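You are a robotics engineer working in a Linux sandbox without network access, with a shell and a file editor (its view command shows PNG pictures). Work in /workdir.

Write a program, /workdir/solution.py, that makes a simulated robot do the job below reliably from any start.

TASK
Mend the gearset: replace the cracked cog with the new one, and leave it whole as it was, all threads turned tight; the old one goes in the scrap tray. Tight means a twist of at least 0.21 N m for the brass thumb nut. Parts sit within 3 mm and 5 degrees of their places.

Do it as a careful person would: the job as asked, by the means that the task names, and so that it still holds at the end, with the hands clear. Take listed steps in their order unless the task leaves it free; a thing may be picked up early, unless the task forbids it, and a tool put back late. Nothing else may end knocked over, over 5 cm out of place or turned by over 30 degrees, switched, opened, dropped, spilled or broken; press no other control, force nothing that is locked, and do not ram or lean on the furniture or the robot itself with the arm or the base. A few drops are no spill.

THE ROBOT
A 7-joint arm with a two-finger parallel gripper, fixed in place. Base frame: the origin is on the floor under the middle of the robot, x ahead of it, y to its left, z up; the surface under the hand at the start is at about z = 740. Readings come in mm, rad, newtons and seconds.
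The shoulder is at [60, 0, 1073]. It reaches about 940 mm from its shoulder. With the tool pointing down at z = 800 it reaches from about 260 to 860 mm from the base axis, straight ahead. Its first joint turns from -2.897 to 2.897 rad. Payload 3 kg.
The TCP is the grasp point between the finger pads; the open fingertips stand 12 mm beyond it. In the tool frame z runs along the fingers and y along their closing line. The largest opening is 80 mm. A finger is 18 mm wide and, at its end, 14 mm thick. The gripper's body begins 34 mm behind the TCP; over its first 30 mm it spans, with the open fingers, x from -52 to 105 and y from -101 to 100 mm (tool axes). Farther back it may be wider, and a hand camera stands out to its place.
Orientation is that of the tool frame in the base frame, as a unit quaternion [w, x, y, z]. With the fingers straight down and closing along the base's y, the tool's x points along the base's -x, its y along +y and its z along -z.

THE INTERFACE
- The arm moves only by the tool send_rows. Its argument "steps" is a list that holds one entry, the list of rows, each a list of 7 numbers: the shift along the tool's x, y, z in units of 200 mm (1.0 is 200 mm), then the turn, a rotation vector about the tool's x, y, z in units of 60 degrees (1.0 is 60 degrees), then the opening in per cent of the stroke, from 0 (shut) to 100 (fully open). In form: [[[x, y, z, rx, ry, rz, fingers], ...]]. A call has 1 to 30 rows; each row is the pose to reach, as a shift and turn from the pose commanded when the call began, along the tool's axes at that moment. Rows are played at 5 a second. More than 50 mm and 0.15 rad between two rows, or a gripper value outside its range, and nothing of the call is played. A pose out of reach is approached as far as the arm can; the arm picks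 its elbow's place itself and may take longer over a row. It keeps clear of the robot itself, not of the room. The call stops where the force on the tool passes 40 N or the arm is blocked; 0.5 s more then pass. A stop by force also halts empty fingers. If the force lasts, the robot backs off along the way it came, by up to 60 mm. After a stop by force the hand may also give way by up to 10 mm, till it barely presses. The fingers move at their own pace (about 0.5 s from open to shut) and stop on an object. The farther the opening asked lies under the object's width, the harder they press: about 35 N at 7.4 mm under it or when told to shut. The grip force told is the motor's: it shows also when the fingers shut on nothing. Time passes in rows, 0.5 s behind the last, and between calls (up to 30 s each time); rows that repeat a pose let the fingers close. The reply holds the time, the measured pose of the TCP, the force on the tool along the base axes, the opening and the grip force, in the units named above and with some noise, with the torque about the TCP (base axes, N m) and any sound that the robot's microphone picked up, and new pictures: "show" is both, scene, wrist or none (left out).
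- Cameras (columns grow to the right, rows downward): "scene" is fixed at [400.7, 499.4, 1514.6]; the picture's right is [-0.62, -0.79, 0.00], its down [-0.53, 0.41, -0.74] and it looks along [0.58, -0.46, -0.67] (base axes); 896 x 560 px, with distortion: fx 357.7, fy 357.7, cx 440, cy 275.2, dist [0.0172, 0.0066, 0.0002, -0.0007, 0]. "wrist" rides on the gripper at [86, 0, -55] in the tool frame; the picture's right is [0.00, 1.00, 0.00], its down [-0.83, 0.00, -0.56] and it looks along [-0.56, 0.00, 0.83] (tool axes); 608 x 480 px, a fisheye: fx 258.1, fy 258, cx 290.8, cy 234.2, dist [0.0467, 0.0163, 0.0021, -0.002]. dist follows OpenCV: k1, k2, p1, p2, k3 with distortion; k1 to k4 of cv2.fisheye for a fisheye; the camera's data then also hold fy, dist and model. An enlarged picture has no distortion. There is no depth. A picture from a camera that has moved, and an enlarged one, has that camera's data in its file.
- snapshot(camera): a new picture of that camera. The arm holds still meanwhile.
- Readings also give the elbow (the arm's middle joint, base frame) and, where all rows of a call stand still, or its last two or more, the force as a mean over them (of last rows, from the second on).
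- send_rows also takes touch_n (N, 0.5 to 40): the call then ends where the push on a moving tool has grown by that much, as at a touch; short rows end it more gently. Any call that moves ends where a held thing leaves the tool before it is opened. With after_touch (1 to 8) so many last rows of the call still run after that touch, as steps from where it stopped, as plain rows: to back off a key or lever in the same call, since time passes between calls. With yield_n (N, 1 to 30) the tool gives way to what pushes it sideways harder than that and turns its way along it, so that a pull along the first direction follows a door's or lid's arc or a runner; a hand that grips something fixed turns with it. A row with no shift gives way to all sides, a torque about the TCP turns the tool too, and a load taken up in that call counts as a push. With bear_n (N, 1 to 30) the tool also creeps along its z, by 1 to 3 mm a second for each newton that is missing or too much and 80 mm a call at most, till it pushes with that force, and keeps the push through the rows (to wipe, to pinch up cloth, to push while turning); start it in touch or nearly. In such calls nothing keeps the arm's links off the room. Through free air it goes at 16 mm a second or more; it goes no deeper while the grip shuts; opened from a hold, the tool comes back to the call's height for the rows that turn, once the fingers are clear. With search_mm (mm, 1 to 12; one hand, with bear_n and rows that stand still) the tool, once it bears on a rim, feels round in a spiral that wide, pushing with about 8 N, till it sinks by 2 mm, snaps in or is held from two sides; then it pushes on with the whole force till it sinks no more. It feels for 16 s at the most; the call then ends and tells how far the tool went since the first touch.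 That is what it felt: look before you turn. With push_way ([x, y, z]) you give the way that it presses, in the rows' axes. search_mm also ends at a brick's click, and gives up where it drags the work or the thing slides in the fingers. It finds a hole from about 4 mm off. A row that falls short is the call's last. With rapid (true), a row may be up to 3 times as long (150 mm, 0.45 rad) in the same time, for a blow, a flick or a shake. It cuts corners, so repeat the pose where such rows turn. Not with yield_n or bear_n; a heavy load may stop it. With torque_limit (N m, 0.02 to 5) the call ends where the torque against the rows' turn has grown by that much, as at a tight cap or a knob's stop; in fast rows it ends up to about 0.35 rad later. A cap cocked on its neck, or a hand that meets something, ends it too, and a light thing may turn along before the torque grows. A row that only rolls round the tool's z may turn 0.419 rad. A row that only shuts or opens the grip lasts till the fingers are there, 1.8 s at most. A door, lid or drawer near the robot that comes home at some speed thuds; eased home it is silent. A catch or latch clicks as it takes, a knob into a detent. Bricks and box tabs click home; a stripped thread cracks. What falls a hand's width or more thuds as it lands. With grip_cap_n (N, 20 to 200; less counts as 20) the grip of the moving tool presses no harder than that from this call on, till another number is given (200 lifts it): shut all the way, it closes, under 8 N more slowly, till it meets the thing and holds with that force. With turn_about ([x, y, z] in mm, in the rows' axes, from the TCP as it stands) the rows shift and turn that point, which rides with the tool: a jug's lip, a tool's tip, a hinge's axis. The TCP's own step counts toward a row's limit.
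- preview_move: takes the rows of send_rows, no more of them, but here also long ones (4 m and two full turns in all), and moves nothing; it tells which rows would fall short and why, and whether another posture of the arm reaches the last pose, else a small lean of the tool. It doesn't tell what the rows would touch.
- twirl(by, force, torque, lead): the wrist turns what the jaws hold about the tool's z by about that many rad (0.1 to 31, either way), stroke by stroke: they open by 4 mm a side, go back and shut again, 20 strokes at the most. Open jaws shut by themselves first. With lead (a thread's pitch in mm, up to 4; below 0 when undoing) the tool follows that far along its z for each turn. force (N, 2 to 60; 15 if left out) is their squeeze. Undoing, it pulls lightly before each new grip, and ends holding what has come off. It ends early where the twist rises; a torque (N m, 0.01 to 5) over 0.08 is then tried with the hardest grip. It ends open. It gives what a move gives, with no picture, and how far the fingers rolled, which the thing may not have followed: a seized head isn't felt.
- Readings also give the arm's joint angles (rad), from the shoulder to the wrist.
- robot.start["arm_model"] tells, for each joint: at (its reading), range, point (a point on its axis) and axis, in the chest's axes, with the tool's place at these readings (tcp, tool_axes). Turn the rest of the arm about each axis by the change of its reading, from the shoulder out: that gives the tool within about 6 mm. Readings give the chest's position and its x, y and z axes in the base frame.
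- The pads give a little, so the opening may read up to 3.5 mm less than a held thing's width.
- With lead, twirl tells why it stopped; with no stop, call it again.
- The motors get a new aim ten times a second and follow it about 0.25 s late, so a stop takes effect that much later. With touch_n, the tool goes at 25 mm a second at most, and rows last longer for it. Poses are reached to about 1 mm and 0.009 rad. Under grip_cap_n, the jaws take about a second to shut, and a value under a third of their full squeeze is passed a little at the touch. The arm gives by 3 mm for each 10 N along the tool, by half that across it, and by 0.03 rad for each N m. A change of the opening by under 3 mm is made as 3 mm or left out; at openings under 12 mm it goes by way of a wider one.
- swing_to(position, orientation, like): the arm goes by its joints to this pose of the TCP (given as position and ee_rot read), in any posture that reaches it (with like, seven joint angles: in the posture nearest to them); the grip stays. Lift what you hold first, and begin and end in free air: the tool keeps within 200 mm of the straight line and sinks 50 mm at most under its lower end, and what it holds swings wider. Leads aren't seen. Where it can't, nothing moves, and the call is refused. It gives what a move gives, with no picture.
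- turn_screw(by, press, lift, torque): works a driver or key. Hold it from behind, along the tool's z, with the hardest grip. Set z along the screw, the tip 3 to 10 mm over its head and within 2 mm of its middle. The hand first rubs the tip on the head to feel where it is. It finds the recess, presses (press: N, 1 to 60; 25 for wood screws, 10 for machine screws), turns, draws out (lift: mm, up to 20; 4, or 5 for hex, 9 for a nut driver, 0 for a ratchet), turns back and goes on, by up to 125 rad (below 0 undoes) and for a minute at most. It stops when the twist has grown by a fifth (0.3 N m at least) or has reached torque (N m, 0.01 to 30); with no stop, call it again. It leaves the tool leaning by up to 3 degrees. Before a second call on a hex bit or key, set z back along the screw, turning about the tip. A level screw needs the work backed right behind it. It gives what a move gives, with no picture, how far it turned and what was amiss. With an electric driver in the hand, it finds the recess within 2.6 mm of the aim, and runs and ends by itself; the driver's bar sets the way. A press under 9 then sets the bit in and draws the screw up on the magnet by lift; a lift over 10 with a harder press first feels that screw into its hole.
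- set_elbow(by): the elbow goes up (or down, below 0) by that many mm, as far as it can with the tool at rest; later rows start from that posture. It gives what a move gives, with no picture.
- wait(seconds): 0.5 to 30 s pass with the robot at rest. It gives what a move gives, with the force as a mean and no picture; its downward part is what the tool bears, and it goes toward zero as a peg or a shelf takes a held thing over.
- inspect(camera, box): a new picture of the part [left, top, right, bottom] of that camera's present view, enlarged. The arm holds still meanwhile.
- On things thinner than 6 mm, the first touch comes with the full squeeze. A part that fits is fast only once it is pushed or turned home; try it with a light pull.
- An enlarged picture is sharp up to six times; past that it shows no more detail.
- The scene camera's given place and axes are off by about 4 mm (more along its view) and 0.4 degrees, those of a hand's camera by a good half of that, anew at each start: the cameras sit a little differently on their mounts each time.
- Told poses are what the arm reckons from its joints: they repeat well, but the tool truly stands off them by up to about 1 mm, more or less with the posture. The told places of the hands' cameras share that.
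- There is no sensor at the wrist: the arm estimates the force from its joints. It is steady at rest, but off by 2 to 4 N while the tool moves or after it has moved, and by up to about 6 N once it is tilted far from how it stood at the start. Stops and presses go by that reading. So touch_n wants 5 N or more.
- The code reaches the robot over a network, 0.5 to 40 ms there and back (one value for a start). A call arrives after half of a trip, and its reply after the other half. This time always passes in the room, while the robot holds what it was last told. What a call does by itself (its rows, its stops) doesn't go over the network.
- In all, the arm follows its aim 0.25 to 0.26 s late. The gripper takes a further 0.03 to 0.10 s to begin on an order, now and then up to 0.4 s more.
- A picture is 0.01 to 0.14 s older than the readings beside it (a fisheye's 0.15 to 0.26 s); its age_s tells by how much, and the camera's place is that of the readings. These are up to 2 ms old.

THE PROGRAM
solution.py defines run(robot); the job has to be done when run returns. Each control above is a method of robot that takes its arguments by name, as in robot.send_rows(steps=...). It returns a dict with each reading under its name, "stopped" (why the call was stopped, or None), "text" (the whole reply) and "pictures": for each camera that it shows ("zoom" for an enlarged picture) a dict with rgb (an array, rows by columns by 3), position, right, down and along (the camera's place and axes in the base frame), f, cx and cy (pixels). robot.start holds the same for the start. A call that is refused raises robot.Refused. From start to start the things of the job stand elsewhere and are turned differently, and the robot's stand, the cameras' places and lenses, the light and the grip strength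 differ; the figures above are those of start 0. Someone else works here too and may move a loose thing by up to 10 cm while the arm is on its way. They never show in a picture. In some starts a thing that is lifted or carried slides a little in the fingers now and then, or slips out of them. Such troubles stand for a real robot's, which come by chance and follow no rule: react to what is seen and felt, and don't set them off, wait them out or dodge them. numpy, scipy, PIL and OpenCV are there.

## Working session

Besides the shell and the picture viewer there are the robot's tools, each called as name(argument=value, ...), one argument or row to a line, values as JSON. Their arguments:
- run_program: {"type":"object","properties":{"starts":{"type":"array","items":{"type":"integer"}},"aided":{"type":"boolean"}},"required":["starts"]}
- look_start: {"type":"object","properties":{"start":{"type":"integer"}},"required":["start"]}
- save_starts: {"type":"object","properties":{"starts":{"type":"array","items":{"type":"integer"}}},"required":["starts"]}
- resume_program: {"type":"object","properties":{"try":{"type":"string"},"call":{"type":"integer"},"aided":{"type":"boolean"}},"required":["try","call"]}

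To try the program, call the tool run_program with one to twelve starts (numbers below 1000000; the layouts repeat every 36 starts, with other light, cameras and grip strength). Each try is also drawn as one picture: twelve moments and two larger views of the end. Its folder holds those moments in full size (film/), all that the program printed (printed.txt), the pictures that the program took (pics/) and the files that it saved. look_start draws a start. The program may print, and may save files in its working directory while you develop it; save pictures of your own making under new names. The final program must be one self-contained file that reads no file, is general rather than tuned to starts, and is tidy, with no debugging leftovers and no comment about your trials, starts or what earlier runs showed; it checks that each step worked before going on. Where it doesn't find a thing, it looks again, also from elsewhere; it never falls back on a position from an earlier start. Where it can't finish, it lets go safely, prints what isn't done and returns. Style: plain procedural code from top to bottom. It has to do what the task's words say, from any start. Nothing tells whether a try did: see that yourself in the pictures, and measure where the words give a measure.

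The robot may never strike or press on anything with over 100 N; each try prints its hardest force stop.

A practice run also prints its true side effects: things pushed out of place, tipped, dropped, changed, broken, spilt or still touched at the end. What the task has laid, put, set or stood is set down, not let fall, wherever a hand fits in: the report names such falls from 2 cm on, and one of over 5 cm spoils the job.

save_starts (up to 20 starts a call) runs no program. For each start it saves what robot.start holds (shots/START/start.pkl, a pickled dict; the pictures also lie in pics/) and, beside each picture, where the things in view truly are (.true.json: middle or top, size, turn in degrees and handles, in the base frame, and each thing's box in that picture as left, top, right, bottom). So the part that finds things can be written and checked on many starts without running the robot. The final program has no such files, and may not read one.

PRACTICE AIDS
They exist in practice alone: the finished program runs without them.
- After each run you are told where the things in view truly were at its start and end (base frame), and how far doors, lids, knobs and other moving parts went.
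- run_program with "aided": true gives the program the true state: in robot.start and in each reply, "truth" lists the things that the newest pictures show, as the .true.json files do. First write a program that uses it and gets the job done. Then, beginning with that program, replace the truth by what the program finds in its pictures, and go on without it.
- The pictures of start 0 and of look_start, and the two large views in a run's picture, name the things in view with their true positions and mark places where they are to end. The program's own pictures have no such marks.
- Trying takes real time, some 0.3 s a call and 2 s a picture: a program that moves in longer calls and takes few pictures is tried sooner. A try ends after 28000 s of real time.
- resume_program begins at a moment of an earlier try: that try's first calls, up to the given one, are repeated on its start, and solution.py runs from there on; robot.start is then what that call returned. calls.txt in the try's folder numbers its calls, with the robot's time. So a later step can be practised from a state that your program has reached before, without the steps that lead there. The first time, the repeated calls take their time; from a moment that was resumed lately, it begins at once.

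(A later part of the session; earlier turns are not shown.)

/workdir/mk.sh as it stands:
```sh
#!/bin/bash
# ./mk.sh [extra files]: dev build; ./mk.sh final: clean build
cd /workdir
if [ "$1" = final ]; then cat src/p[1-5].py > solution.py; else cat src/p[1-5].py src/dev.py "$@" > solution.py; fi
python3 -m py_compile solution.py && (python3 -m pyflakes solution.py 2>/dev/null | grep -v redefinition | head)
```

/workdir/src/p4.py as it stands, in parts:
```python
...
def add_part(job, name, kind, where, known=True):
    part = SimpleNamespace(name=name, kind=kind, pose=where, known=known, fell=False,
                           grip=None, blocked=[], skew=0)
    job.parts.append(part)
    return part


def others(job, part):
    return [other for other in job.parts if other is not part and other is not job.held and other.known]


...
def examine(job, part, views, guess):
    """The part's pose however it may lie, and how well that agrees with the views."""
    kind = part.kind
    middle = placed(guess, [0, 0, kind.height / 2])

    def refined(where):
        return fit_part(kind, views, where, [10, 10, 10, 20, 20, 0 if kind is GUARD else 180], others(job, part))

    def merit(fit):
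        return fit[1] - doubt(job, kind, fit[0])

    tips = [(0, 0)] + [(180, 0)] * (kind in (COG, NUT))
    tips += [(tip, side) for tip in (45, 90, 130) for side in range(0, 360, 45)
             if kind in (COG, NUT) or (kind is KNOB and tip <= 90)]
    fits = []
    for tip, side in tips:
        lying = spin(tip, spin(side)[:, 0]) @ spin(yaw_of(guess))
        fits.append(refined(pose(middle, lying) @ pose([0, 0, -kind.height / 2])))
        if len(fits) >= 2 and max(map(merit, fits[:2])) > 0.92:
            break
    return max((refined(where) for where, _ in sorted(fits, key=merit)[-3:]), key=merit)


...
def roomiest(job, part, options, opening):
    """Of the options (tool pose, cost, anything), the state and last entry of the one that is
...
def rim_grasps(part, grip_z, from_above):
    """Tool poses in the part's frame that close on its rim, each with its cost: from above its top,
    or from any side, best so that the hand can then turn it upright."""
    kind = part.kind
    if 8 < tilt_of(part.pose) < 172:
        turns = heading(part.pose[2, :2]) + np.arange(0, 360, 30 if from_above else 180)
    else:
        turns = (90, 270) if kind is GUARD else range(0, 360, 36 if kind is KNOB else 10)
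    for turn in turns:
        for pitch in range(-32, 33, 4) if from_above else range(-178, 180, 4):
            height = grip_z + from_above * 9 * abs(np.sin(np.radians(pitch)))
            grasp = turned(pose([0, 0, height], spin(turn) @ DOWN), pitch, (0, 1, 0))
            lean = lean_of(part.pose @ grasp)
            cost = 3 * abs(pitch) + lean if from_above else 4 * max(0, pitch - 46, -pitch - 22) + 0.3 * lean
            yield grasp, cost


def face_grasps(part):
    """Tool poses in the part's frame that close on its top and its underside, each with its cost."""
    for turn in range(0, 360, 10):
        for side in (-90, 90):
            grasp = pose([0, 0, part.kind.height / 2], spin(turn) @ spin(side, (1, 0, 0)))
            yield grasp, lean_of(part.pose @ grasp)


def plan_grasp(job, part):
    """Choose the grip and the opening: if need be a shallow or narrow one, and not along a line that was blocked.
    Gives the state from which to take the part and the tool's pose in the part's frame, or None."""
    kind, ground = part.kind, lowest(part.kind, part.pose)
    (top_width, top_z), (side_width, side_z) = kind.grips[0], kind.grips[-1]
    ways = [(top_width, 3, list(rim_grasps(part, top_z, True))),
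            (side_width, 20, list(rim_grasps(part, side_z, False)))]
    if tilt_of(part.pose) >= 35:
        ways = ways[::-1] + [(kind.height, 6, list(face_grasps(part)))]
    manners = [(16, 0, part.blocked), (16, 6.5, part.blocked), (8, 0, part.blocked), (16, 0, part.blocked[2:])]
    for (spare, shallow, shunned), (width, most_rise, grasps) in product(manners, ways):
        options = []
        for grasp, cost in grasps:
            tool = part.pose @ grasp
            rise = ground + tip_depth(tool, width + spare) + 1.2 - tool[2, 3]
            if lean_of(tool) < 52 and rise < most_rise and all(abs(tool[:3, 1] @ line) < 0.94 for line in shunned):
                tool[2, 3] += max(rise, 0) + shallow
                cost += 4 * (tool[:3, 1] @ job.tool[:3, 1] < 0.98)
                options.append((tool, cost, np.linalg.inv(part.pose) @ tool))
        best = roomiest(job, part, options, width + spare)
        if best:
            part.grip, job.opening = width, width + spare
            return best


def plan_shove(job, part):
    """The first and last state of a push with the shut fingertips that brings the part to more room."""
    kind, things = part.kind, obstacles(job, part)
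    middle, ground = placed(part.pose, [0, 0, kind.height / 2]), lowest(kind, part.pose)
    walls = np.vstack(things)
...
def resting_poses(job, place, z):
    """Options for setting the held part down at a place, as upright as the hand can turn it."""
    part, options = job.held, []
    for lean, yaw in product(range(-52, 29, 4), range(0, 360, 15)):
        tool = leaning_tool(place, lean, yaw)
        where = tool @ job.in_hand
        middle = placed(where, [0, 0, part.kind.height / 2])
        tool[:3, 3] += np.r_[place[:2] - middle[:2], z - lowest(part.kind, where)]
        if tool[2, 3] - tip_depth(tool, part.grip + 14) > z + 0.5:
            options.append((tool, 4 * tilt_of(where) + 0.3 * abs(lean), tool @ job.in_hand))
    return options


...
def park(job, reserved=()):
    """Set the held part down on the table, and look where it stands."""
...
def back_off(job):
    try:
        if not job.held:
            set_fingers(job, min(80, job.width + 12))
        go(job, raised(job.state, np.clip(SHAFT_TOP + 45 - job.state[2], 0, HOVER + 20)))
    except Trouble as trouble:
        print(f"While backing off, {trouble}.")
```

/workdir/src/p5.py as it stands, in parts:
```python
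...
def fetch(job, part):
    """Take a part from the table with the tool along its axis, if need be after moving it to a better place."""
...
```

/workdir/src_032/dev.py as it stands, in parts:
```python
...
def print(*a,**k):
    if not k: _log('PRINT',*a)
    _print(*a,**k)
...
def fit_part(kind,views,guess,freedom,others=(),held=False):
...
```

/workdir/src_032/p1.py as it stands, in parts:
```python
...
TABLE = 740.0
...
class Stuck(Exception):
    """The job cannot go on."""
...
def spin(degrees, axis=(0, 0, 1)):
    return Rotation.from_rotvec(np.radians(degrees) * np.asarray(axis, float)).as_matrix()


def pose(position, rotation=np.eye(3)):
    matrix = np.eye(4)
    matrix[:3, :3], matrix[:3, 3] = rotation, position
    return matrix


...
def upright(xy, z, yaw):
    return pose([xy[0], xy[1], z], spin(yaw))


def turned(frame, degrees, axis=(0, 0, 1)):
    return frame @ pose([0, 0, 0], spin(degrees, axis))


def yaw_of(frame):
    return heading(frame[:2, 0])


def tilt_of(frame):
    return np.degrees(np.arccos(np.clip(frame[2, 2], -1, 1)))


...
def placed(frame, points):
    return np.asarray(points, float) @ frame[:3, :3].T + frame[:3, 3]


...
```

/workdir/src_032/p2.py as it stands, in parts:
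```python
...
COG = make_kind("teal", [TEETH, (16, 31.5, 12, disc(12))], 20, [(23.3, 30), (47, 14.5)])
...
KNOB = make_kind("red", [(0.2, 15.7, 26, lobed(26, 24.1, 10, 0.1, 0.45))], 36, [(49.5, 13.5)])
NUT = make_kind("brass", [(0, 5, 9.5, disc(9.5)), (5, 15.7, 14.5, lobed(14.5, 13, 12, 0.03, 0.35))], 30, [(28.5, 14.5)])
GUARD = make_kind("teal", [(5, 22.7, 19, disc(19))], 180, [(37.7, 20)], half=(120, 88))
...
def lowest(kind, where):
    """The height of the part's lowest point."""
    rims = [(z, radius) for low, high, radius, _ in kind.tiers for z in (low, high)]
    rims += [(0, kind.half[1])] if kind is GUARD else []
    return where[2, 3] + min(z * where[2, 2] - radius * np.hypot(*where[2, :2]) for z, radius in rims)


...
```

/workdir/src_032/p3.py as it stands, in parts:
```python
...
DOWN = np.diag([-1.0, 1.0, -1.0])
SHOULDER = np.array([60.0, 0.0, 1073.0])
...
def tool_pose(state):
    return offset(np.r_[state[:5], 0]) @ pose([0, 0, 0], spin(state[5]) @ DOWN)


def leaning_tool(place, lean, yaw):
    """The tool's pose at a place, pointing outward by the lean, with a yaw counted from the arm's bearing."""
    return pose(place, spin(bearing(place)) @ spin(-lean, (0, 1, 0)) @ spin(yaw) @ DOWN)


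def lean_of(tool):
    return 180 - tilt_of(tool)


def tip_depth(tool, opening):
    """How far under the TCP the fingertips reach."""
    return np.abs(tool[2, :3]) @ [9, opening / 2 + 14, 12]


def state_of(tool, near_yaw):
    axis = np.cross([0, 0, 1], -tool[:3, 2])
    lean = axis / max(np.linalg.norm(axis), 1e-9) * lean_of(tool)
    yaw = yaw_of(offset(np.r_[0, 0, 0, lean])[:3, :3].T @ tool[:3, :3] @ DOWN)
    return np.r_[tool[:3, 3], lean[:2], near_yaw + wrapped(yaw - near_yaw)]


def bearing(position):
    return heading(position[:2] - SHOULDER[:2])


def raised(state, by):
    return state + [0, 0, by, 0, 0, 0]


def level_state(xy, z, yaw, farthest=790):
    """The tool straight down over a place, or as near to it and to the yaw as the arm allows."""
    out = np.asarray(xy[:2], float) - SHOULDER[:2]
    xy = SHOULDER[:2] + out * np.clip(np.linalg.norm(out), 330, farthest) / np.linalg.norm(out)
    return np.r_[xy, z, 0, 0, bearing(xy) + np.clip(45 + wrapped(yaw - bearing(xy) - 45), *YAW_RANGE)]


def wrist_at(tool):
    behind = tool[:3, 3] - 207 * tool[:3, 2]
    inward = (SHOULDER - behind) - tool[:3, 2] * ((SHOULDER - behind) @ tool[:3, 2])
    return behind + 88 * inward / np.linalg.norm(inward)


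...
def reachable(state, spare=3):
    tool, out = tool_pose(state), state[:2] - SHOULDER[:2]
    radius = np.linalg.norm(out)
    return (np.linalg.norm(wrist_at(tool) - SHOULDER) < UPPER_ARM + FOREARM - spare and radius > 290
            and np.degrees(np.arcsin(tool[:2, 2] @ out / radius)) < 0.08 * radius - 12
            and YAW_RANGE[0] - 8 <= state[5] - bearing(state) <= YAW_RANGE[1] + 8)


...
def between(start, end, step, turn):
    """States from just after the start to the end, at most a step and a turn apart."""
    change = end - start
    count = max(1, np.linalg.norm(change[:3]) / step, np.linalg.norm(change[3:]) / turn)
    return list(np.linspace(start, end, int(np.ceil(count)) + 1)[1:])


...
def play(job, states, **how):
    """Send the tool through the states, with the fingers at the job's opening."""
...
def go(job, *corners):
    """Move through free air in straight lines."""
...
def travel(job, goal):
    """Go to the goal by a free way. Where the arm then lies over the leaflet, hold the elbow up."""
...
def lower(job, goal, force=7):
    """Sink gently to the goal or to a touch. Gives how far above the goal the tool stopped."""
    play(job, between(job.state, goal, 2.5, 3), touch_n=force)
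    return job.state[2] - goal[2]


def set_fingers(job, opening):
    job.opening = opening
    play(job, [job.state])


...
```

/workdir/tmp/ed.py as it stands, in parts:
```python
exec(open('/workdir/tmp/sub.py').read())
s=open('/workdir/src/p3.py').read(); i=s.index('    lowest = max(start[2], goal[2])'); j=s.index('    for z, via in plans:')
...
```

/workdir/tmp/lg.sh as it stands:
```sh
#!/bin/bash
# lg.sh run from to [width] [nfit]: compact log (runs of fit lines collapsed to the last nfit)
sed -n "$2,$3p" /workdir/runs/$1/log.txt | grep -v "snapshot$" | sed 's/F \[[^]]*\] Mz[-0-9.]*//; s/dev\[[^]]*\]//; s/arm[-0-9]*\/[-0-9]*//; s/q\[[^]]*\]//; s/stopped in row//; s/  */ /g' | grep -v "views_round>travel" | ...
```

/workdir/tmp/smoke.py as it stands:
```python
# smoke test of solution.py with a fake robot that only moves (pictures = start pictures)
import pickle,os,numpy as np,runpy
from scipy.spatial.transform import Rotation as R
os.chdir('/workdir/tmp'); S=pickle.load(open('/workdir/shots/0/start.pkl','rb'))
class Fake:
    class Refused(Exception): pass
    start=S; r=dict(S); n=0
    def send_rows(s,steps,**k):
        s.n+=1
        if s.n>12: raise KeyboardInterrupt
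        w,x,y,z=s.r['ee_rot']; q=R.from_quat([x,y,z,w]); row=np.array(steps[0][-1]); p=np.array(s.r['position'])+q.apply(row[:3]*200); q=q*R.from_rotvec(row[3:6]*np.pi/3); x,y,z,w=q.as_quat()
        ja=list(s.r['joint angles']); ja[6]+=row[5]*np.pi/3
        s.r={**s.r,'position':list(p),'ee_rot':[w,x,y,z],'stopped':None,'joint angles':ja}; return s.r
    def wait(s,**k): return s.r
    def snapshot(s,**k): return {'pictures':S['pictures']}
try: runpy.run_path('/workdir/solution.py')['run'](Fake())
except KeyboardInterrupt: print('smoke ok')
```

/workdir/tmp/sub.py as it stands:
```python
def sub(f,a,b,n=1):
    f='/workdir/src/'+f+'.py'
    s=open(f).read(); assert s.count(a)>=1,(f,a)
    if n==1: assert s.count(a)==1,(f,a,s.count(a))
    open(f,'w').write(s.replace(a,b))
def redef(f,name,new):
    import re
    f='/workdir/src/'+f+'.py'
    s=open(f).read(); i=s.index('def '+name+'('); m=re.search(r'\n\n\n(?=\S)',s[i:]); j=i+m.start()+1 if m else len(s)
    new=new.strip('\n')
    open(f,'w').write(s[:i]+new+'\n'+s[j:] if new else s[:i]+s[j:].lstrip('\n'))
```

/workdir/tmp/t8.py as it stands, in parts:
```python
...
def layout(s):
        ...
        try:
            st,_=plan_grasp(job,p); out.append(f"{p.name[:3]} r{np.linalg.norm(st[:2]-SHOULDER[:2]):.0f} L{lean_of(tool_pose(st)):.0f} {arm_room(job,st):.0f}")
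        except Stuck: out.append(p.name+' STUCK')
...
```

```bash
cd /workdir; python3 - <<'E'
exec(open('tmp/sub.py').read())
sub('p4','''        for pitch in range(-32, 33, 4) if from_above else range(-178, 180, 4):
            height = grip_z + from_above * 9 * abs(np.sin(np.radians(pitch)))
            grasp = turned(pose([0, 0, height], spin(turn) @ DOWN), pitch, (0, 1, 0))
''','''        for pitch in range(-32, 49, 4) if from_above else range(-178, 180, 4):
            grasp = turned(pose([0, 0, grip_z], spin(turn) @ DOWN), pitch, (0, 1, 0))
            grasp[2, 3] += from_above * (tip_depth(grasp, 0) - 12)
''')
redef('p4','plan_grasp','''
def plan_grasp(job, part):
    """Choose the grip and the opening, not along a line that was blocked: if need be a shallow or a narrow grip,
    or one with the very fingertips. Gives the state from which to take the part and the tool's pose in the
    part's frame, or None."""
    kind, ground = part.kind, lowest(part.kind, part.pose)
    (top_width, top_z), (side_width, side_z) = kind.grips[0], kind.grips[-1]
    ways = [(top_width, 3, list(rim_grasps(part, top_z, True))),
            (side_width, 20, list(rim_grasps(part, side_z, False)))]
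    if tilt_of(part.pose) >= 35:
        ways = ways[::-1] + [(kind.height, 6, list(face_grasps(part)))]
    up, inward = np.array([0, 0, 1]), -spin(bearing(part.pose[:3, 3]))[:, 0]
    manners = [(16, 0, part.blocked), (16, 6.5 * up, part.blocked), (8, 0, part.blocked), (16, 0, part.blocked[2:])]
    if not reachable(level_state(part.pose[:3, 3], ground, bearing(part.pose[:3, 3]), 1000)):
        manners += [(16, short * inward, []) for short in (5, 8, 11)]
    for (spare, shift, shunned), (width, most_rise, grasps) in product(manners, ways):
        options = []
        for grasp, cost in grasps:
            tool = part.pose @ grasp
            rise = ground + tip_depth(tool, width + spare) + 1.2 - tool[2, 3]
            if lean_of(tool) < 52 and rise < most_rise and all(abs(tool[:3, 1] @ line) < 0.94 for line in shunned):
                tool[:3, 3] += max(rise, 0) * up + shift
                cost += 4 * (tool[:3, 1] @ job.tool[:3, 1] < 0.98)
                options.append((tool, cost, np.linalg.inv(part.pose) @ tool))
        best = roomiest(job, part, options, width + spare)
        if best:
            part.grip, job.opening = width, width + spare
            return best
''')
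sub('p4','product(range(-52, 29, 4), range(0, 360, 15))','product(range(-52, 49, 4), range(0, 360, 15))')
sub('p4','''    return max((refined(where) for where, _ in sorted(fits, key=merit)[-3:]), key=merit)''',
'''    standing = fit_part(kind, views, upright(middle, TABLE, yaw_of(guess)), [20, 20, 0, 0, 0, turning],
                        others(job, part))
    return max([standing] + [refined(where) for where, _ in sorted(fits, key=merit)[-3:]], key=merit)''')
sub('p4','''    middle = placed(guess, [0, 0, kind.height / 2])

    def refined(where):
        return fit_part(kind, views, where, [10, 10, 10, 20, 20, 0 if kind is GUARD else 180], others(job, part))
''','''    middle, turning = placed(guess, [0, 0, kind.height / 2]), 0 if kind is GUARD else 180

    def refined(where):
        return fit_part(kind, views, where, [10, 10, 10, 20, 20, turning], others(job, part))
''')
E
cat > tmp/t20.py <<'E'
exec(open('/workdir/tmp/t8.py').read().split("if __name__")[0])
job=layout(17); job.parts.remove(job.new_cog)
st=np.array([43.5,886.3,781,39.2,18.1,264.3]); print(np.linalg.norm(wrist_at(tool_pose(st))-SHOULDER))
for kind in (COG,NUT,KNOB,GUARD):
  for r in (820,846,870,885,890,895,900,903,906,910):
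    p=add_part(job,'x',kind,upright(SHOULDER[:2]+r*spin(91)[:2,0],TABLE,91 if r%2 else 30)); t=time.time()
    b=plan_grasp(job,p); job.parts.remove(p)
    if b: T=tool_pose(b[0]); print(f"r{r}: L{lean_of(T):.0f} short{r-np.linalg.norm(b[0][:2]-SHOULDER[:2]):.0f} z{b[0][2]:.0f} w{p.grip:.0f} {time.time()-t:.1f}s",end=' | ')
    else: print(f'r{r} none {time.time()-t:.1f}s',end=' | ')
  print()
E
python3 tmp/t20.py; cat tmp/t7.py | head -40
```

```text
714.371117867988
r820: L8 short-0 z771 w23 0.1s | r846: L16 short-0 z772 w23 0.2s | r870: L28 short-0 z773 w23 0.2s | r885: L36 short0 z773 w23 0.4s | r890: L44 short0 z773 w23 0.3s | r895: L44 short5 z773 w23 1.1s | r900: L48 short8 z773 w23 1.4s | r903: L48 short11 z773 w23 1.8s | r906 none 2.3s | r910 none 2.3s | 
r820: L8 short-0 z756 w28 0.2s | r846: L20 short-0 z757 w28 0.2s | r870: L32 short-0 z757 w28 0.3s | r885: L44 short0 z757 w28 0.3s | r890: L44 short5 z757 w28 1.5s | r895: L40 short11 z757 w28 2.3s | r900 none 2.5s | r903 none 2.3s | r906 none 2.0s | r910 none 1.8s | 
r820: L8 short-0 z755 w50 0.0s | r846: L20 short-0 z756 w50 0.0s | r870: L32 short-0 z756 w50 0.1s | r885: L44 short0 z756 w50 0.1s | r890: L44 short5 z756 w50 0.3s | r895: L44 short11 z756 w50 0.4s | r900 none 0.5s | r903 none 0.5s | r906 none 0.5s | r910 none 0.4s | 
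r820: L12 short-0 z762 w38 0.0s | r846: L20 short-0 z762 w38 0.0s | r870: L32 short-0 z769 w38 0.0s | r885 none 0.1s | r890 none 0.1s | r895 none 0.1s | r900 none 0.1s | r903 none 0.1s | r906 none 0.1s | r910 none 0.1s | 
# examine regression: every "x3" group in the logs
exec(open('/workdir/tmp/h.py').read())
def cases(d):
    L=open(f'/workdir/runs/{d}/log.txt').read().split('\n'); snaps=[]; last=None; prev=''
    for l in L:
        if l.startswith('#') and l.split()[1]=='snapshot': snaps.append(int(l.split()[0][1:]))
        m=re.match(r'    fit (\w+) x3 \[([^\]]*)\].*err\[([^\]]*)\] dyaw\S+ tilt(\d+)',l)
        if m and ' x3 ' not in prev and 'tilt' in l:
            K=globals()[m.group(1)]; p=np.array(m.group(2).split(),float); e=np.array(m.group(3).split(),float)
            t=re.search(r'tilt(\d+)/(\S+)',l); tl,hd=float(t.group(1)),float(t.group(2))
            c=p+spin(hd)@spin(tl,(0,1,0))@[0,0,K.height/2]-e
            yield m.group(1),snaps[-3:],c,int(m.group(4))
        prev=l
for d in sys.argv[1:]:
    V,idx=runviews(d)
    for k,sn,c,tilt in cases(d):
        if len(d)>12 and d.startswith('019') and sn[0]>130: break
        K=globals()[k]; vs=[V(n) for n in sn]
        job=SimpleNamespace(gearset=upright((0,0),0,0),parts=[],held=None,tray=SimpleNamespace(known=False))
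        t=time.time(); w,a=examine(job,SimpleNamespace(kind=K),vs,upright(c+[2,-2,0],c[2]-K.height/2+3,10))
        print(d,sn[0],k,'true',tilt,'->',round(tilt_of(w)),'hd',round(heading(w[:2,2])),'a',round(a,2),placed(w,[0,0,K.height/2])-c,f'{time.time()-t:.0f}s',flush=True)
```

```bash
cd /workdir; cat > tmp/x7.py <<'E'


# ---- test: push the new cog out to the edge of reach, then fetch it back
def take_off(job, part):
    cog=job.new_cog
    for r in (892,899,902):
        b=bearing(cog.pose[:3,3]); u=spin(b)[:,0]; r0=np.linalg.norm(cog.pose[:2,3]-SHOULDER[:2])
        def st(x):
            t=leaning_tool(SHOULDER+u*x,40,180); t[2,3]=TABLE+3+tip_depth(t,0); return state_of(t,b+180)
        set_fingers(job,0); travel(job,raised(st(r0-50),50)); lower(job,st(r0-50)); play(job,between(job.state,st(r-37),5,3)); go(job,raised(st(r-60),40))
        cog.known=False
        for k in range(3):
            try: fetch(job,cog); break
            except Trouble as t: print('T',t); back_off(job)
        else: raise Stuck('far')
        print('fetched',r); park(job)
    raise Stuck('enough')
E
./mk.sh; python3 tmp/smoke.py
```

```text
smoke ok
```

run_program(
  starts=[197],
  aided=true,
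)

```text
start 197: the program ran to its end; ended at 1058 s after 260 calls; force stops 0; side effects: none; picture: runs/034_start197/film.png
truly, at the start (base frame, mm): ring gear middle [382.0, 658.0, 762.0], turned -45.0 degrees; sun gear middle [382.0, 658.0, 792.0], turned -45.0 degrees; cog middle [69.0, 846.0, 756.0], turned 95.0 degrees; cog middle [424.0, 646.0, 770.0], turned -15.0 degrees; cog middle [370.0, 700.0, 770.0], turned 105.0 degrees; clear guard middle [382.0, 658.0, 801.0], turned -45.0 degrees; brass thumb nut middle [308.0, 731.0, 803.0], turned -45.0 degrees; brass thumb nut middle [455.0, 584.0, 803.0], turned -45.0 degrees; red hand knob middle [382.0, 658.0, 823.0], turned -45.0 degrees; cracked cog middle [351.0, 626.0, 770.0], turned -135.0 degrees; scrap tray top [666.0, 508.0, 744.0], turned -73.0 degrees
truly, at the end (base frame, mm): ring gear middle [382.0, 657.0, 762.0], turned -45.0 degrees; sun gear middle [382.0, 658.0, 792.0], turned -46.0 degrees; cog middle [351.0, 627.0, 770.0], turned -152.0 degrees; cog middle [424.0, 646.0, 770.0], turned -15.0 degrees; cog middle [371.0, 700.0, 770.0], turned 105.0 degrees; clear guard middle [382.0, 658.0, 801.0], turned -45.0 degrees; brass thumb nut middle [308.0, 731.0, 803.0], turned 172.0 degrees; brass thumb nut middle [455.0, 584.0, 803.0], turned 109.0 degrees; red hand knob middle [382.0, 658.0, 823.0], turned -45.0 degrees; cracked cog middle [666.0, 509.0, 760.0], turned 147.0 degrees; scrap tray top [666.0, 508.0, 744.0], turned -73.0 degrees; leaflet middle [518.0, 849.0, 873.0], turned -50.0 degrees
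The gearset is mended and the cracked cog is in the scrap tray.
calls 260 sim 1057.8
```

```bash
cd /workdir; tmp/lg.sh 034_start197 112 160 150 1; ./mk.sh tmp/x7.py; python3 tmp/smoke.py
```

```text
#112 t564 set_down>lower 13 {'touch_n': 6} [667.2 508.1 774.1 0.1 -0.1 160.2] w22.6 g39 12: the force on the tool changed by as much as was asked; the
#113 t566 let_go>set_fingers 1 [666.6 508.4 774.1 0.1 -0.1 159.7] w37.7 
#114 t567 set_down>let_go 3 [667.1 509. 823.9 0.1 -0.1 159.7] w37.7 
 fit COG x1 [663.2 509.4 744. ] tilt0/0 yaw-85.5 a=0.85 0.3s err[-2.8 0.4 0. ] dyaw7.5 tilt0
#117 t573 reach_for>travel 22 [ 70.3 843.5 822. 15.7 1.3 95.1] w37.7 
 fit COG x1 [ 69.9 846.4 740. ] tilt0/0 yaw-54.8 a=0.89 0.5s err[0.9 0.4 0. ] dyaw-9.8 tilt0
#120 t576 take>reach_for 3 [ 70.1 846.5 802.5 15.9 -1.1 85.3] w37.7 
#121 t579 reach_for>lower 13 {'touch_n': 7} [ 70.1 846.4 771.4 15.8 -1.1 85.3] w37.7 
#122 t580 hold>set_fingers 1 [ 70.2 846.4 771.5 15.8 -1.1 85.3] w22.6 g39 
#123 t582 take>lift 4 [ 70.4 846.3 791.9 15.8 -1.1 85.3] w22.6 g39 
#124 t584 hover_over>travel 10 [ 48.4 708.6 805. 16.2 0. 90.7] w22.6 g39 
 fit COG/held x1 [ 8.6 -0.1 30.4] tilt164/179 yaw-41.0 a=0.88 0.2s err[ 0.4 0.8 -0.6] dyaw5.5 tilt0 TRUE[ 4.8 0.5 14.2]
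#127 t586 park>set_down 2 [ 47.9 708.7 794. 16.2 0.1 91.1] w22.6 g39 
#128 t590 set_down>lower 14 {'touch_n': 6} [ 48.8 709.2 771.5 15.9 0.5 91. ] w22.6 g38 12: the force on the tool changed by as much as was asked; the 
#129 t590 let_go>set_fingers 1 [ 48.8 708.1 771.4 15.9 0.5 91. ] w37.7 
#130 t592 set_down>let_go 3 [ 48.3 708.5 820.9 15.9 0.5 91. ] w37.7 
 fit COG x1 [ 48.9 708.9 740. ] tilt0/0 yaw-44.6 a=0.88 0.5s err[0.9 0.9 0. ] dyaw9.4 tilt0
#133 t595 reach_for>travel 6 [ 48.5 709. 820.6 -0. 0.2 95.5] w37.7 
 fit COG x1 [ 48.8 709.4 740. ] tilt0/0 yaw-43.7 a=0.90 0.4s err[0.8 1.4 0. ] dyaw-9.7 tilt0
#136 t598 take>reach_for 2 [ 49.7 708.9 799.7 -0.1 -0.2 96.3] w37.7 
#137 t600 reach_for>lower 12 {'touch_n': 7} [ 48.7 709.7 770.1 -0.1 -0.2 96.3] w37.7 
#138 t602 hold>set_fingers 1 [ 48.9 709.7 770.3 -0. 0.2 96.3] w22.9 g39 
#139 t603 take>lift 4 [ 48.7 709.3 790. -0.2 0.3 96.3] w22.9 g40 
#140 t607 hover_over>travel 19 [350.4 626.2 832.6 -0.2 -0.3 194.6] w22.9 g39 
 fit COG/held x1 [ 0.3 -0. 32. ] tilt180/93 yaw-40.0 a=0.95 0.2s err[-0.4 0.1 -1.6] dyaw-9.5 tilt0 TRUE[ 0.7 0.2 14.4]
#143 t610 put_on>bring_to 2 [351.5 626.9 821. -0. 0.2 195.1] w22.9 g39 
#144 t614 bring_to>lower 16 {'touch_n': 7} [350.2 626.5 784.7 -0.1 -0.2 195.1] w22.6 g40 16: the force on the tool changed by as much as was asked; th
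#145 t614 let_go>set_fingers 1 [351.1 627.7 784.4 -0.1 -0.2 195.1] w37.7 
#146 t616 put_on>let_go 3 [350.8 627. 835.1 -0.1 -0.2 195.1] w37.7 
 fit COG x1 [351.3 627. 753.3] tilt0/0 yaw-1.8 a=0.98 0.5s err[ 0.3 -0. -0.7] dyaw-9.8 tilt0
#149 t620 reach_for>travel 9 [201. 477.4 809.7 0. -0. 223.2] w53.6 
 fit GUARD x1 [201.3 477.4 740. ] tilt0/0 yaw-46.7 a=0.94 0.2s err[0.3 0.4 0.5] dyaw0.3 tilt0
 ears -46.71 -> -47.02 True
#152 t622 take>reach_for 2 [201.1 477.9 789.5 0. -0. 223.2] w53.6 
#153 t625 reach_for>lower 12 {'touch_n': 7} [201.5 477.7 760.2 -0. 0.1 222.7] w53.6 
#154 t626 hold>set_fingers 1 [201.5 477.7 760.2 -0. 0.1 222.7] w37.7 g39 
#155 t628 take>lift 4 [201.4 477.2 780.1 -0. 0.1 222.7] w37.7 g39 
#156 t632 hover_over>travel 18 [382.1 658.1 868. -0. 0.1 224.9] w37.7 g40 
 fit GUARD/held x1 [-0.3 0. 21.2] tilt180/-159 yaw89.7 a=0.95 0.1s err[ 0.8 0.9 -0.6] dyaw0.2 tilt0 TRUE[-1.5 0.1 9.1]
#159 t634 put_on>bring_to 2 [382.4 658.3 856.5 -0. 0.1 224.9] w37.7 g39 
smoke ok
```

run_program(
  starts=[17,26,18],
  aided=true,
)

```text
start 17: the program ran to its end; ended at 415 s after 191 calls; force stops 0; side effects: none; picture: runs/035_start17/film.png
truly, at the start (base frame, mm): ring gear middle [382.0, 658.0, 762.0], turned -45.0 degrees; sun gear middle [382.0, 658.0, 792.0], turned -45.0 degrees; cog middle [69.0, 846.0, 756.0], turned 95.0 degrees; cog middle [424.0, 646.0, 770.0], turned -15.0 degrees; cog middle [370.0, 700.0, 770.0], turned 105.0 degrees; clear guard middle [382.0, 658.0, 801.0], turned -45.0 degrees; brass thumb nut middle [308.0, 731.0, 803.0], turned -45.0 degrees; brass thumb nut middle [455.0, 584.0, 803.0], turned -45.0 degrees; red hand knob middle [382.0, 658.0, 823.0], turned -45.0 degrees; cracked cog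 middle [351.0, 626.0, 770.0], turned -135.0 degrees; scrap tray top [666.0, 508.0, 744.0], turned -73.0 degrees
truly, at the end (base frame, mm): ring gear middle [382.0, 658.0, 762.0], turned -45.0 degrees; sun gear middle [382.0, 658.0, 792.0], turned -45.0 degrees; cog middle [70.0, 708.0, 756.0], turned 14.0 degrees; cog middle [424.0, 646.0, 770.0], turned -15.0 degrees; cog middle [370.0, 700.0, 770.0], turned 105.0 degrees; clear guard middle [382.0, 658.0, 801.0], turned -45.0 degrees; brass thumb nut middle [308.0, 731.0, 803.0], turned -45.0 degrees; brass thumb nut middle [455.0, 584.0, 803.0], turned -45.0 degrees; red hand knob middle [382.0, 658.0, 823.0], turned -45.0 degrees; cracked cog middle [351.0, 626.0, 770.0], turned -135.0 degrees; scrap tray top [666.0, 508.0, 744.0], turned -73.0 degrees
fetched 892
fetched 899
fetched 902
Stopped: enough. Not done: pull off the knob; undo the first nut; undo the second nut; lift off the guard; tell which cog is cracked; put the cracked cog in the scrap tray; fit the new cog; put the guard back; tighten the first nut; tighten the second nut; press the knob on.
calls 191 sim 414.5

start 26: the program ran to its end; ended at 415 s after 189 calls; force stops 0; side effects: none; picture: runs/035_start26/film.png
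truly, at the start (base frame, mm): ring gear middle [382.0, 658.0, 762.0], turned -45.0 degrees; sun gear middle [382.0, 658.0, 792.0], turned -45.0 degrees; cog middle [145.0, 823.0, 756.0], turned -105.0 degrees; cog middle [424.0, 646.0, 770.0], turned -15.0 degrees; cog middle [370.0, 700.0, 770.0], turned 105.0 degrees; clear guard middle [382.0, 658.0, 801.0], turned -45.0 degrees; brass thumb nut middle [308.0, 731.0, 803.0], turned -45.0 degrees; brass thumb nut middle [455.0, 584.0, 803.0], turned -45.0 degrees; red hand knob middle [382.0, 658.0, 823.0], turned -45.0 degrees; cracked cog middle [351.0, 627.0, 770.0], turned -135.0 degrees; scrap tray top [653.0, 431.0, 744.0], turned -29.0 degrees
truly, at the end (base frame, mm): ring gear middle [382.0, 658.0, 762.0], turned -45.0 degrees; sun gear middle [382.0, 658.0, 792.0], turned -45.0 degrees; cog middle [93.0, 710.0, 756.0], turned -153.0 degrees; cog middle [424.0, 646.0, 770.0], turned -15.0 degrees; cog middle [370.0, 700.0, 770.0], turned 105.0 degrees; clear guard middle [382.0, 658.0, 801.0], turned -45.0 degrees; brass thumb nut middle [308.0, 731.0, 803.0], turned -45.0 degrees; brass thumb nut middle [455.0, 584.0, 803.0], turned -45.0 degrees; red hand knob middle [382.0, 658.0, 823.0], turned -45.0 degrees; cracked cog middle [351.0, 627.0, 770.0], turned -135.0 degrees; scrap tray top [653.0, 431.0, 744.0], turned -29.0 degrees; leaflet middle [513.0, 869.0, 873.0], turned -47.0 degrees
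fetched 892
fetched 899
fetched 902
Stopped: enough. Not done: pull off the knob; undo the first nut; undo the second nut; lift off the guard; tell which cog is cracked; put the cracked cog in the scrap tray; fit the new cog; put the guard back; tighten the first nut; tighten the second nut; press the knob on.
calls 189 sim 415.1

start 18: the program ran to its end; ended at 489 s after 204 calls; force stops 0; side effects: none; picture: runs/035_start18/film.png
truly, at the start (base frame, mm): ring gear middle [685.0, 245.0, 762.0], turned -90.0 degrees; sun gear middle [685.0, 245.0, 792.0], turned -90.0 degrees; cog middle [725.0, 462.0, 756.0], turned 74.0 degrees; cog middle [707.0, 207.0, 770.0], turned -60.0 degrees; cog middle [707.0, 283.0, 770.0], turned 60.0 degrees; clear guard middle [685.0, 245.0, 801.0], turned -90.0 degrees; brass thumb nut middle [685.0, 349.0, 803.0], turned -90.0 degrees; brass thumb nut middle [685.0, 141.0, 803.0], turned -90.0 degrees; red hand knob middle [685.0, 245.0, 823.0], turned -90.0 degrees; cracked cog middle [641.0, 245.0, 770.0], turned 180.0 degrees; scrap tray top [817.0, -44.0, 744.0], turned -97.0 degrees; scrap tray middle [817.0, -44.0, 755.0], turned -97.0 degrees
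truly, at the end (base frame, mm): ring gear middle [685.0, 245.0, 762.0], turned -90.0 degrees; sun gear middle [685.0, 245.0, 792.0], turned -90.0 degrees; cog middle [737.0, 606.0, 756.0], turned 36.0 degrees; cog middle [707.0, 207.0, 770.0], turned -60.0 degrees; cog middle [707.0, 283.0, 770.0], turned 60.0 degrees; clear guard middle [685.0, 245.0, 801.0], turned -90.0 degrees; brass thumb nut middle [685.0, 349.0, 803.0], turned -90.0 degrees; brass thumb nut middle [685.0, 141.0, 803.0], turned -90.0 degrees; red hand knob middle [685.0, 245.0, 823.0], turned -90.0 degrees; cracked cog middle [641.0, 245.0, 770.0], turned 180.0 degrees; scrap tray top [817.0, -44.0, 744.0], turned -97.0 degrees; leaflet middle [915.0, 297.0, 873.0], turned -95.0 degrees
fetched 892
fetched 899
T the hand cannot get at the new cog
T the fingers did not get hold of the new cog
T the hand cannot get at the new cog
Stopped: far. Not done: pull off the knob; undo the first nut; undo the second nut; lift off the guard; tell which cog is cracked; put the cracked cog in the scrap tray; fit the new cog; put the guard back; tighten the first nut; tighten the second nut; press the knob on.
calls 204 sim 489.4
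```

```bash
cd /workdir; for s in 17 26 18; do echo == $s; tmp/lg.sh 035_start$s 24 900 125 1 | grep -B6 -A1 "hold>set" | grep "fit\|hold>\|lower" | grep -v "\[.* 7[01][0-9]\.[0-9] 7"; done; tmp/lg.sh 035_start18 24 900 150 1 | tail -32
```

```text
== 17
 fit COG x3 [ 73.8 889. 765.1] tilt143/117 yaw147.7 a=0.89 0.7s err[-1.6 3.7 -3.6] dyaw-7.3 tilt0
 fit COG x1 [ 71. 891.6 740. ] tilt0/0 yaw-55.3 a=0.94 0.6s err[-0. -2.4 0. ] dyaw9.7 tilt0
#58 t130 reach_for>lower 12 {'touch_n': 7} [ 70.5 891.5 779.6 47.9 3.7 274.5] w39.4 
#59 t131 hold>set_fingers 1 [ 70.7 891.8 779.9 47.9 3.6 274.5] w22.6 g44 
 fit COG x1 [ 69.4 709. 740. ] tilt0/0 yaw-60.5 a=0.94 0.5s err[-0.6 -1. 0. ] dyaw9.5 tilt0
 fit COG x3 [ 72.5 893.6 739. ] tilt5/66 yaw-83.8 a=0.93 1.2s err[-0.9 -0. -1. ] dyaw-8.8 tilt0
 fit COG x1 [ 73.5 893.3 740. ] tilt0/0 yaw-85.7 a=0.94 0.7s err[-0.5 -1.7 0. ] dyaw9.3 tilt0
#111 t252 reach_for>lower 13 {'touch_n': 7} [ 74.1 893.6 778.3 47.6 4.1 274.6] w39.1 
#112 t253 hold>set_fingers 1 [ 74. 893.7 778.5 47.6 4.1 274.6] w22.9 g44 
#125 t274 reach_for>lower 13 {'touch_n': 7} [ 69.9 708. 769.5 -0.3 0. 259.1] w37.8 
 fit COG x3 [ 66.4 899.2 738.9] tilt6/112 yaw-105.6 a=0.91 1.7s err[-0.2 0.6 -1.1] dyaw9.4 tilt0
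 fit COG x1 [ 66.4 898.3 740. ] tilt0/0 yaw-104.9 a=0.95 0.6s err[ 0.4 -1.7 0. ] dyaw-9.9 tilt0
#164 t378 reach_for>lower 13 {'touch_n': 7} [ 67.2 890.9 772.5 47.8 4.5 275.3] w39.7 
#165 t379 hold>set_fingers 1 [ 67.1 890.9 772.4 47.8 4.5 275.3] w22.3 g44 
== 26
 fit COG x3 [148.7 890.9 744. ] tilt7/-80 yaw-53.3 a=0.91 0.7s err[ 0.1 -1.1 3.9] dyaw9.7 tilt0
#56 t130 reach_for>lower 13 {'touch_n': 7} [148.6 891.3 782.8 47.9 -2.6 266.7] w39.6 
#57 t130 hold>set_fingers 1 [148.5 891.3 782.9 47.9 -3. 266.2] w21.9 g40 
 fit COG x3 [115.6 898.4 739.6] tilt4/85 yaw-73.0 a=0.94 1.4s err[-0.3 -0.4 -0.4] dyaw-9.0 tilt0
 fit COG x1 [115.8 898.7 740. ] tilt0/0 yaw-74.0 a=0.95 0.6s err[-0.2 -1.3 0. ] dyaw-10.0 tilt0
#108 t252 reach_for>lower 12 {'touch_n': 7} [115. 887.8 772.9 42.8 -10.6 255.9] w39.6 
#109 t253 hold>set_fingers 1 [115. 887.9 773.4 42.9 -10.5 255.8] w22.3 g40 
 fit COG x3 [113.7 895.2 739.3] tilt3/125 yaw-80.0 a=0.91 1.7s err[-0.9 1. -0.7] dyaw9.0 tilt0
 fit COG x1 [113.1 894.6 740. ] tilt0/0 yaw-78.6 a=0.94 0.6s err[-0.9 -0.4 0. ] dyaw-9.6 tilt0
#162 t378 reach_for>lower 13 {'touch_n': 7} [112.7 889.5 772.5 47.9 1.1 271.5] w40.0 
#163 t380 hold>set_fingers 1 [113. 889.6 772.8 48. 1. 271.5] w22.5 g40 
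== 18
 fit COG x3 [778.3 499. 741.2] tilt7/83 yaw-96.9 a=0.86 1.0s err[0.5 2. 1.1] dyaw-9.9 tilt0
 fit COG x1 [777.4 499.3 740. ] tilt0/0 yaw-96.9 a=0.90 0.4s err[-0.6 0.3 0. ] dyaw-9.9 tilt0
#59 t132 reach_for>lower 13 {'touch_n': 7} [777.7 499. 772.5 12.3 -29.4 202.8] w39.0 
#60 t133 hold>set_fingers 1 [777.7 499. 772.4 12.3 -29.4 202.8] w22.8 g38 
 fit COG x1 [596.3 470.2 740. ] tilt0/0 yaw-80.2 a=0.90 0.5s err[-1.7 0.2 0. ] dyaw9.8 tilt0
 fit COG x1 [596.1 469.9 740. ] tilt0/0 yaw-80.1 a=0.86 0.6s err[-1.9 -0.1 0. ] dyaw9.9 tilt0
#75 t154 reach_for>lower 12 {'touch_n': 7} [596.1 469.1 770.4 -0.1 -0. 209.5] w37.8 
#76 t155 hold>set_fingers 1 [596.1 469.1 770.4 -0.1 -0. 209.5] w23.1 g40 
 fit COG x3 [737.4 592.8 739.6] tilt7/28 yaw-96.8 a=0.92 1.6s err[ 0.1 1.8 -0.5] dyaw-7.8 tilt0
 fit COG x1 [738.2 592.9 740. ] tilt0/0 yaw-98.9 a=0.95 0.6s err[-0.8 0.9 0. ] dyaw-9.9 tilt0
#113 t253 reach_for>lower 13 {'touch_n': 7} [729.6 585.8 773.3 22.5 -37.7 210.9] w38.7 
#114 t254 hold>set_fingers 1 [729.6 585.8 773.3 22.5 -37.7 210.9] w22.2 g39 
 fit COG x1 [588.6 478.2 740. ] tilt0/0 yaw-86.4 a=0.95 0.6s err[-0.4 0.2 0. ] dyaw9.6 tilt0
 fit COG x1 [587.6 477.5 740. ] tilt0/0 yaw-86.8 a=0.84 0.6s err[-1.4 -0.5 0. ] dyaw9.2 tilt0
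#127 t275 reach_for>lower 12 {'touch_n': 7} [588.2 477.5 769.4 0.1 0. 213.4] w40.2 
#128 t276 hold>set_fingers 1 [588.1 477.5 770.6 0.1 -0.1 213.4] w22.8 g39 
 fit COG x3 [733.3 608.9 749.7] tilt25/-153 yaw-105.1 a=0.86 0.8s err[-2.7 -1.1 8.2] dyaw-7.1 tilt0
#181 t424 reach_for>lower 13 {'touch_n': 7} [721.4 602.7 784.7 28.7 -32.6 239.4] w39.0 
#182 t425 hold>set_fingers 1 [721.9 602.8 786.8 28.6 -32.8 239.3] w0.0 g30 
#130 t279 hover_over>travel 7 [589.2 477.4 805.5 -0.3 0.2 191.9] w22.8 g39 
 fit COG/held x1 [-0.5 0. 31.9] tilt180/-28 yaw120.1 a=0.91 0.3s err[-1.3 0.2 -1.5] dyaw-5.1 tilt0 TRUE[ 0.8 0.5 14.4]
#133 t281 park>set_down 2 [589. 476.2 793.3 0. -0. 191.9] w22.8 g39 
#134 t284 set_down>lower 13 {'touch_n': 6} [588.9 477.9 769.9 0. -0.1 191.9] w22.8 g39 12: the force on the tool changed by as much as was asked; the 
#135 t285 let_go>set_fingers 1 [588.9 477.8 769.8 0. -0. 191.9] w37.8 
#136 t286 set_down>let_go 3 [588.9 477.5 819.9 0. -0.1 191.9] w37.8 
 fit COG x1 [588.5 477.9 740. ] tilt0/0 yaw-113.0 a=0.88 0.5s err[-1.5 -0.1 0. ] dyaw-10.0 tilt0
#139 t289 take_off>set_fingers 1 [588.7 477.7 819.8 0. -0. 191.9] w0.0 g30 
#140 t292 take_off>travel 11 [551.6 444.2 808.5 27.1 -29.5 222.4] w0.0 g30 
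#141 t296 take_off>lower 21 {'touch_n': 7} [550.9 444.6 758. 26.8 -29.8 221.9] w0.0 g30 
#142 t301 take_off 22 [632.2 516.6 757.4 26.8 -29.8 221.9] w0.0 g30 
#143 t306 take_off 19 [701.4 581.1 757.8 26.4 -29.6 222.1] w0.0 g30 
#144 t307 take_off 3 [684.7 563.7 797. 27.2 -29.6 222.5] w0.0 g30 
 fit COG x3 [730. 606.8 739.4] tilt7/58 yaw-108.8 a=0.88 1.7s err[ 1. 1.5 -0.7] dyaw9.2 tilt0
PRINT T the hand cannot get at the new cog
#162 t369 back_off>set_fingers 1 [646.8 499. 815.8 0.1 0.1 142.2] w80.1 
#163 t370 take_off>back_off 3 [647. 498.9 876.4 0.1 0.1 142.2] w80.1 
 fit COG x3 [733.3 608.9 749.7] tilt25/-153 yaw-105.1 a=0.86 0.8s err[-2.7 -1.1 8.2] dyaw-7.1 tilt0
#179 t420 reach_for>travel 10 [721.2 603.1 835.8 28.6 -32.3 239.1] w39.0 
#180 t420 take>reach_for 2 [720.9 602.7 815.6 28.7 -32.4 239.2] w39.0 
#181 t424 reach_for>lower 13 {'touch_n': 7} [721.4 602.7 784.7 28.7 -32.6 239.4] w39.0 
#182 t425 hold>set_fingers 1 [721.9 602.8 786.8 28.6 -32.8 239.3] w0.0 g30 
PRINT T the fingers did not get hold of the new cog
#183 t426 back_off>set_fingers 1 [721.9 602.9 785.3 28.6 -32.7 239.4] w12.0 
#184 t427 take_off>back_off 3 [721.7 602.6 854.8 28.6 -32.8 239.3] w12.0 
 fit COG x3 [735.3 605.5 739.7] tilt7/38 yaw-112.6 a=0.92 1.1s err[-0.2 0.6 -0.4] dyaw-8.6 tilt0
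PRINT T the hand cannot get at the new cog
#201 t487 back_off>set_fingers 1 [643.6 501.6 816.3 0.1 0. 181.7] w79.8 
#202 t488 take_off>back_off 3 [643.2 501.6 875.9 0.1 0. 181.7] w79.8 
PRINT Stopped: far. Not done: pull off the knob; undo the first nut; undo the second nut; lift off the guard; tell which cog is cracked; put the crack
#203 t488 back_off>set_fingers 1 [643.2 501.7 875.9 0.1 0. 181.7] w79.8 
#204 t489 give_up>back_off 2 [643.2 501.7 875.9 0.1 0. 181.7] w79.8 
```

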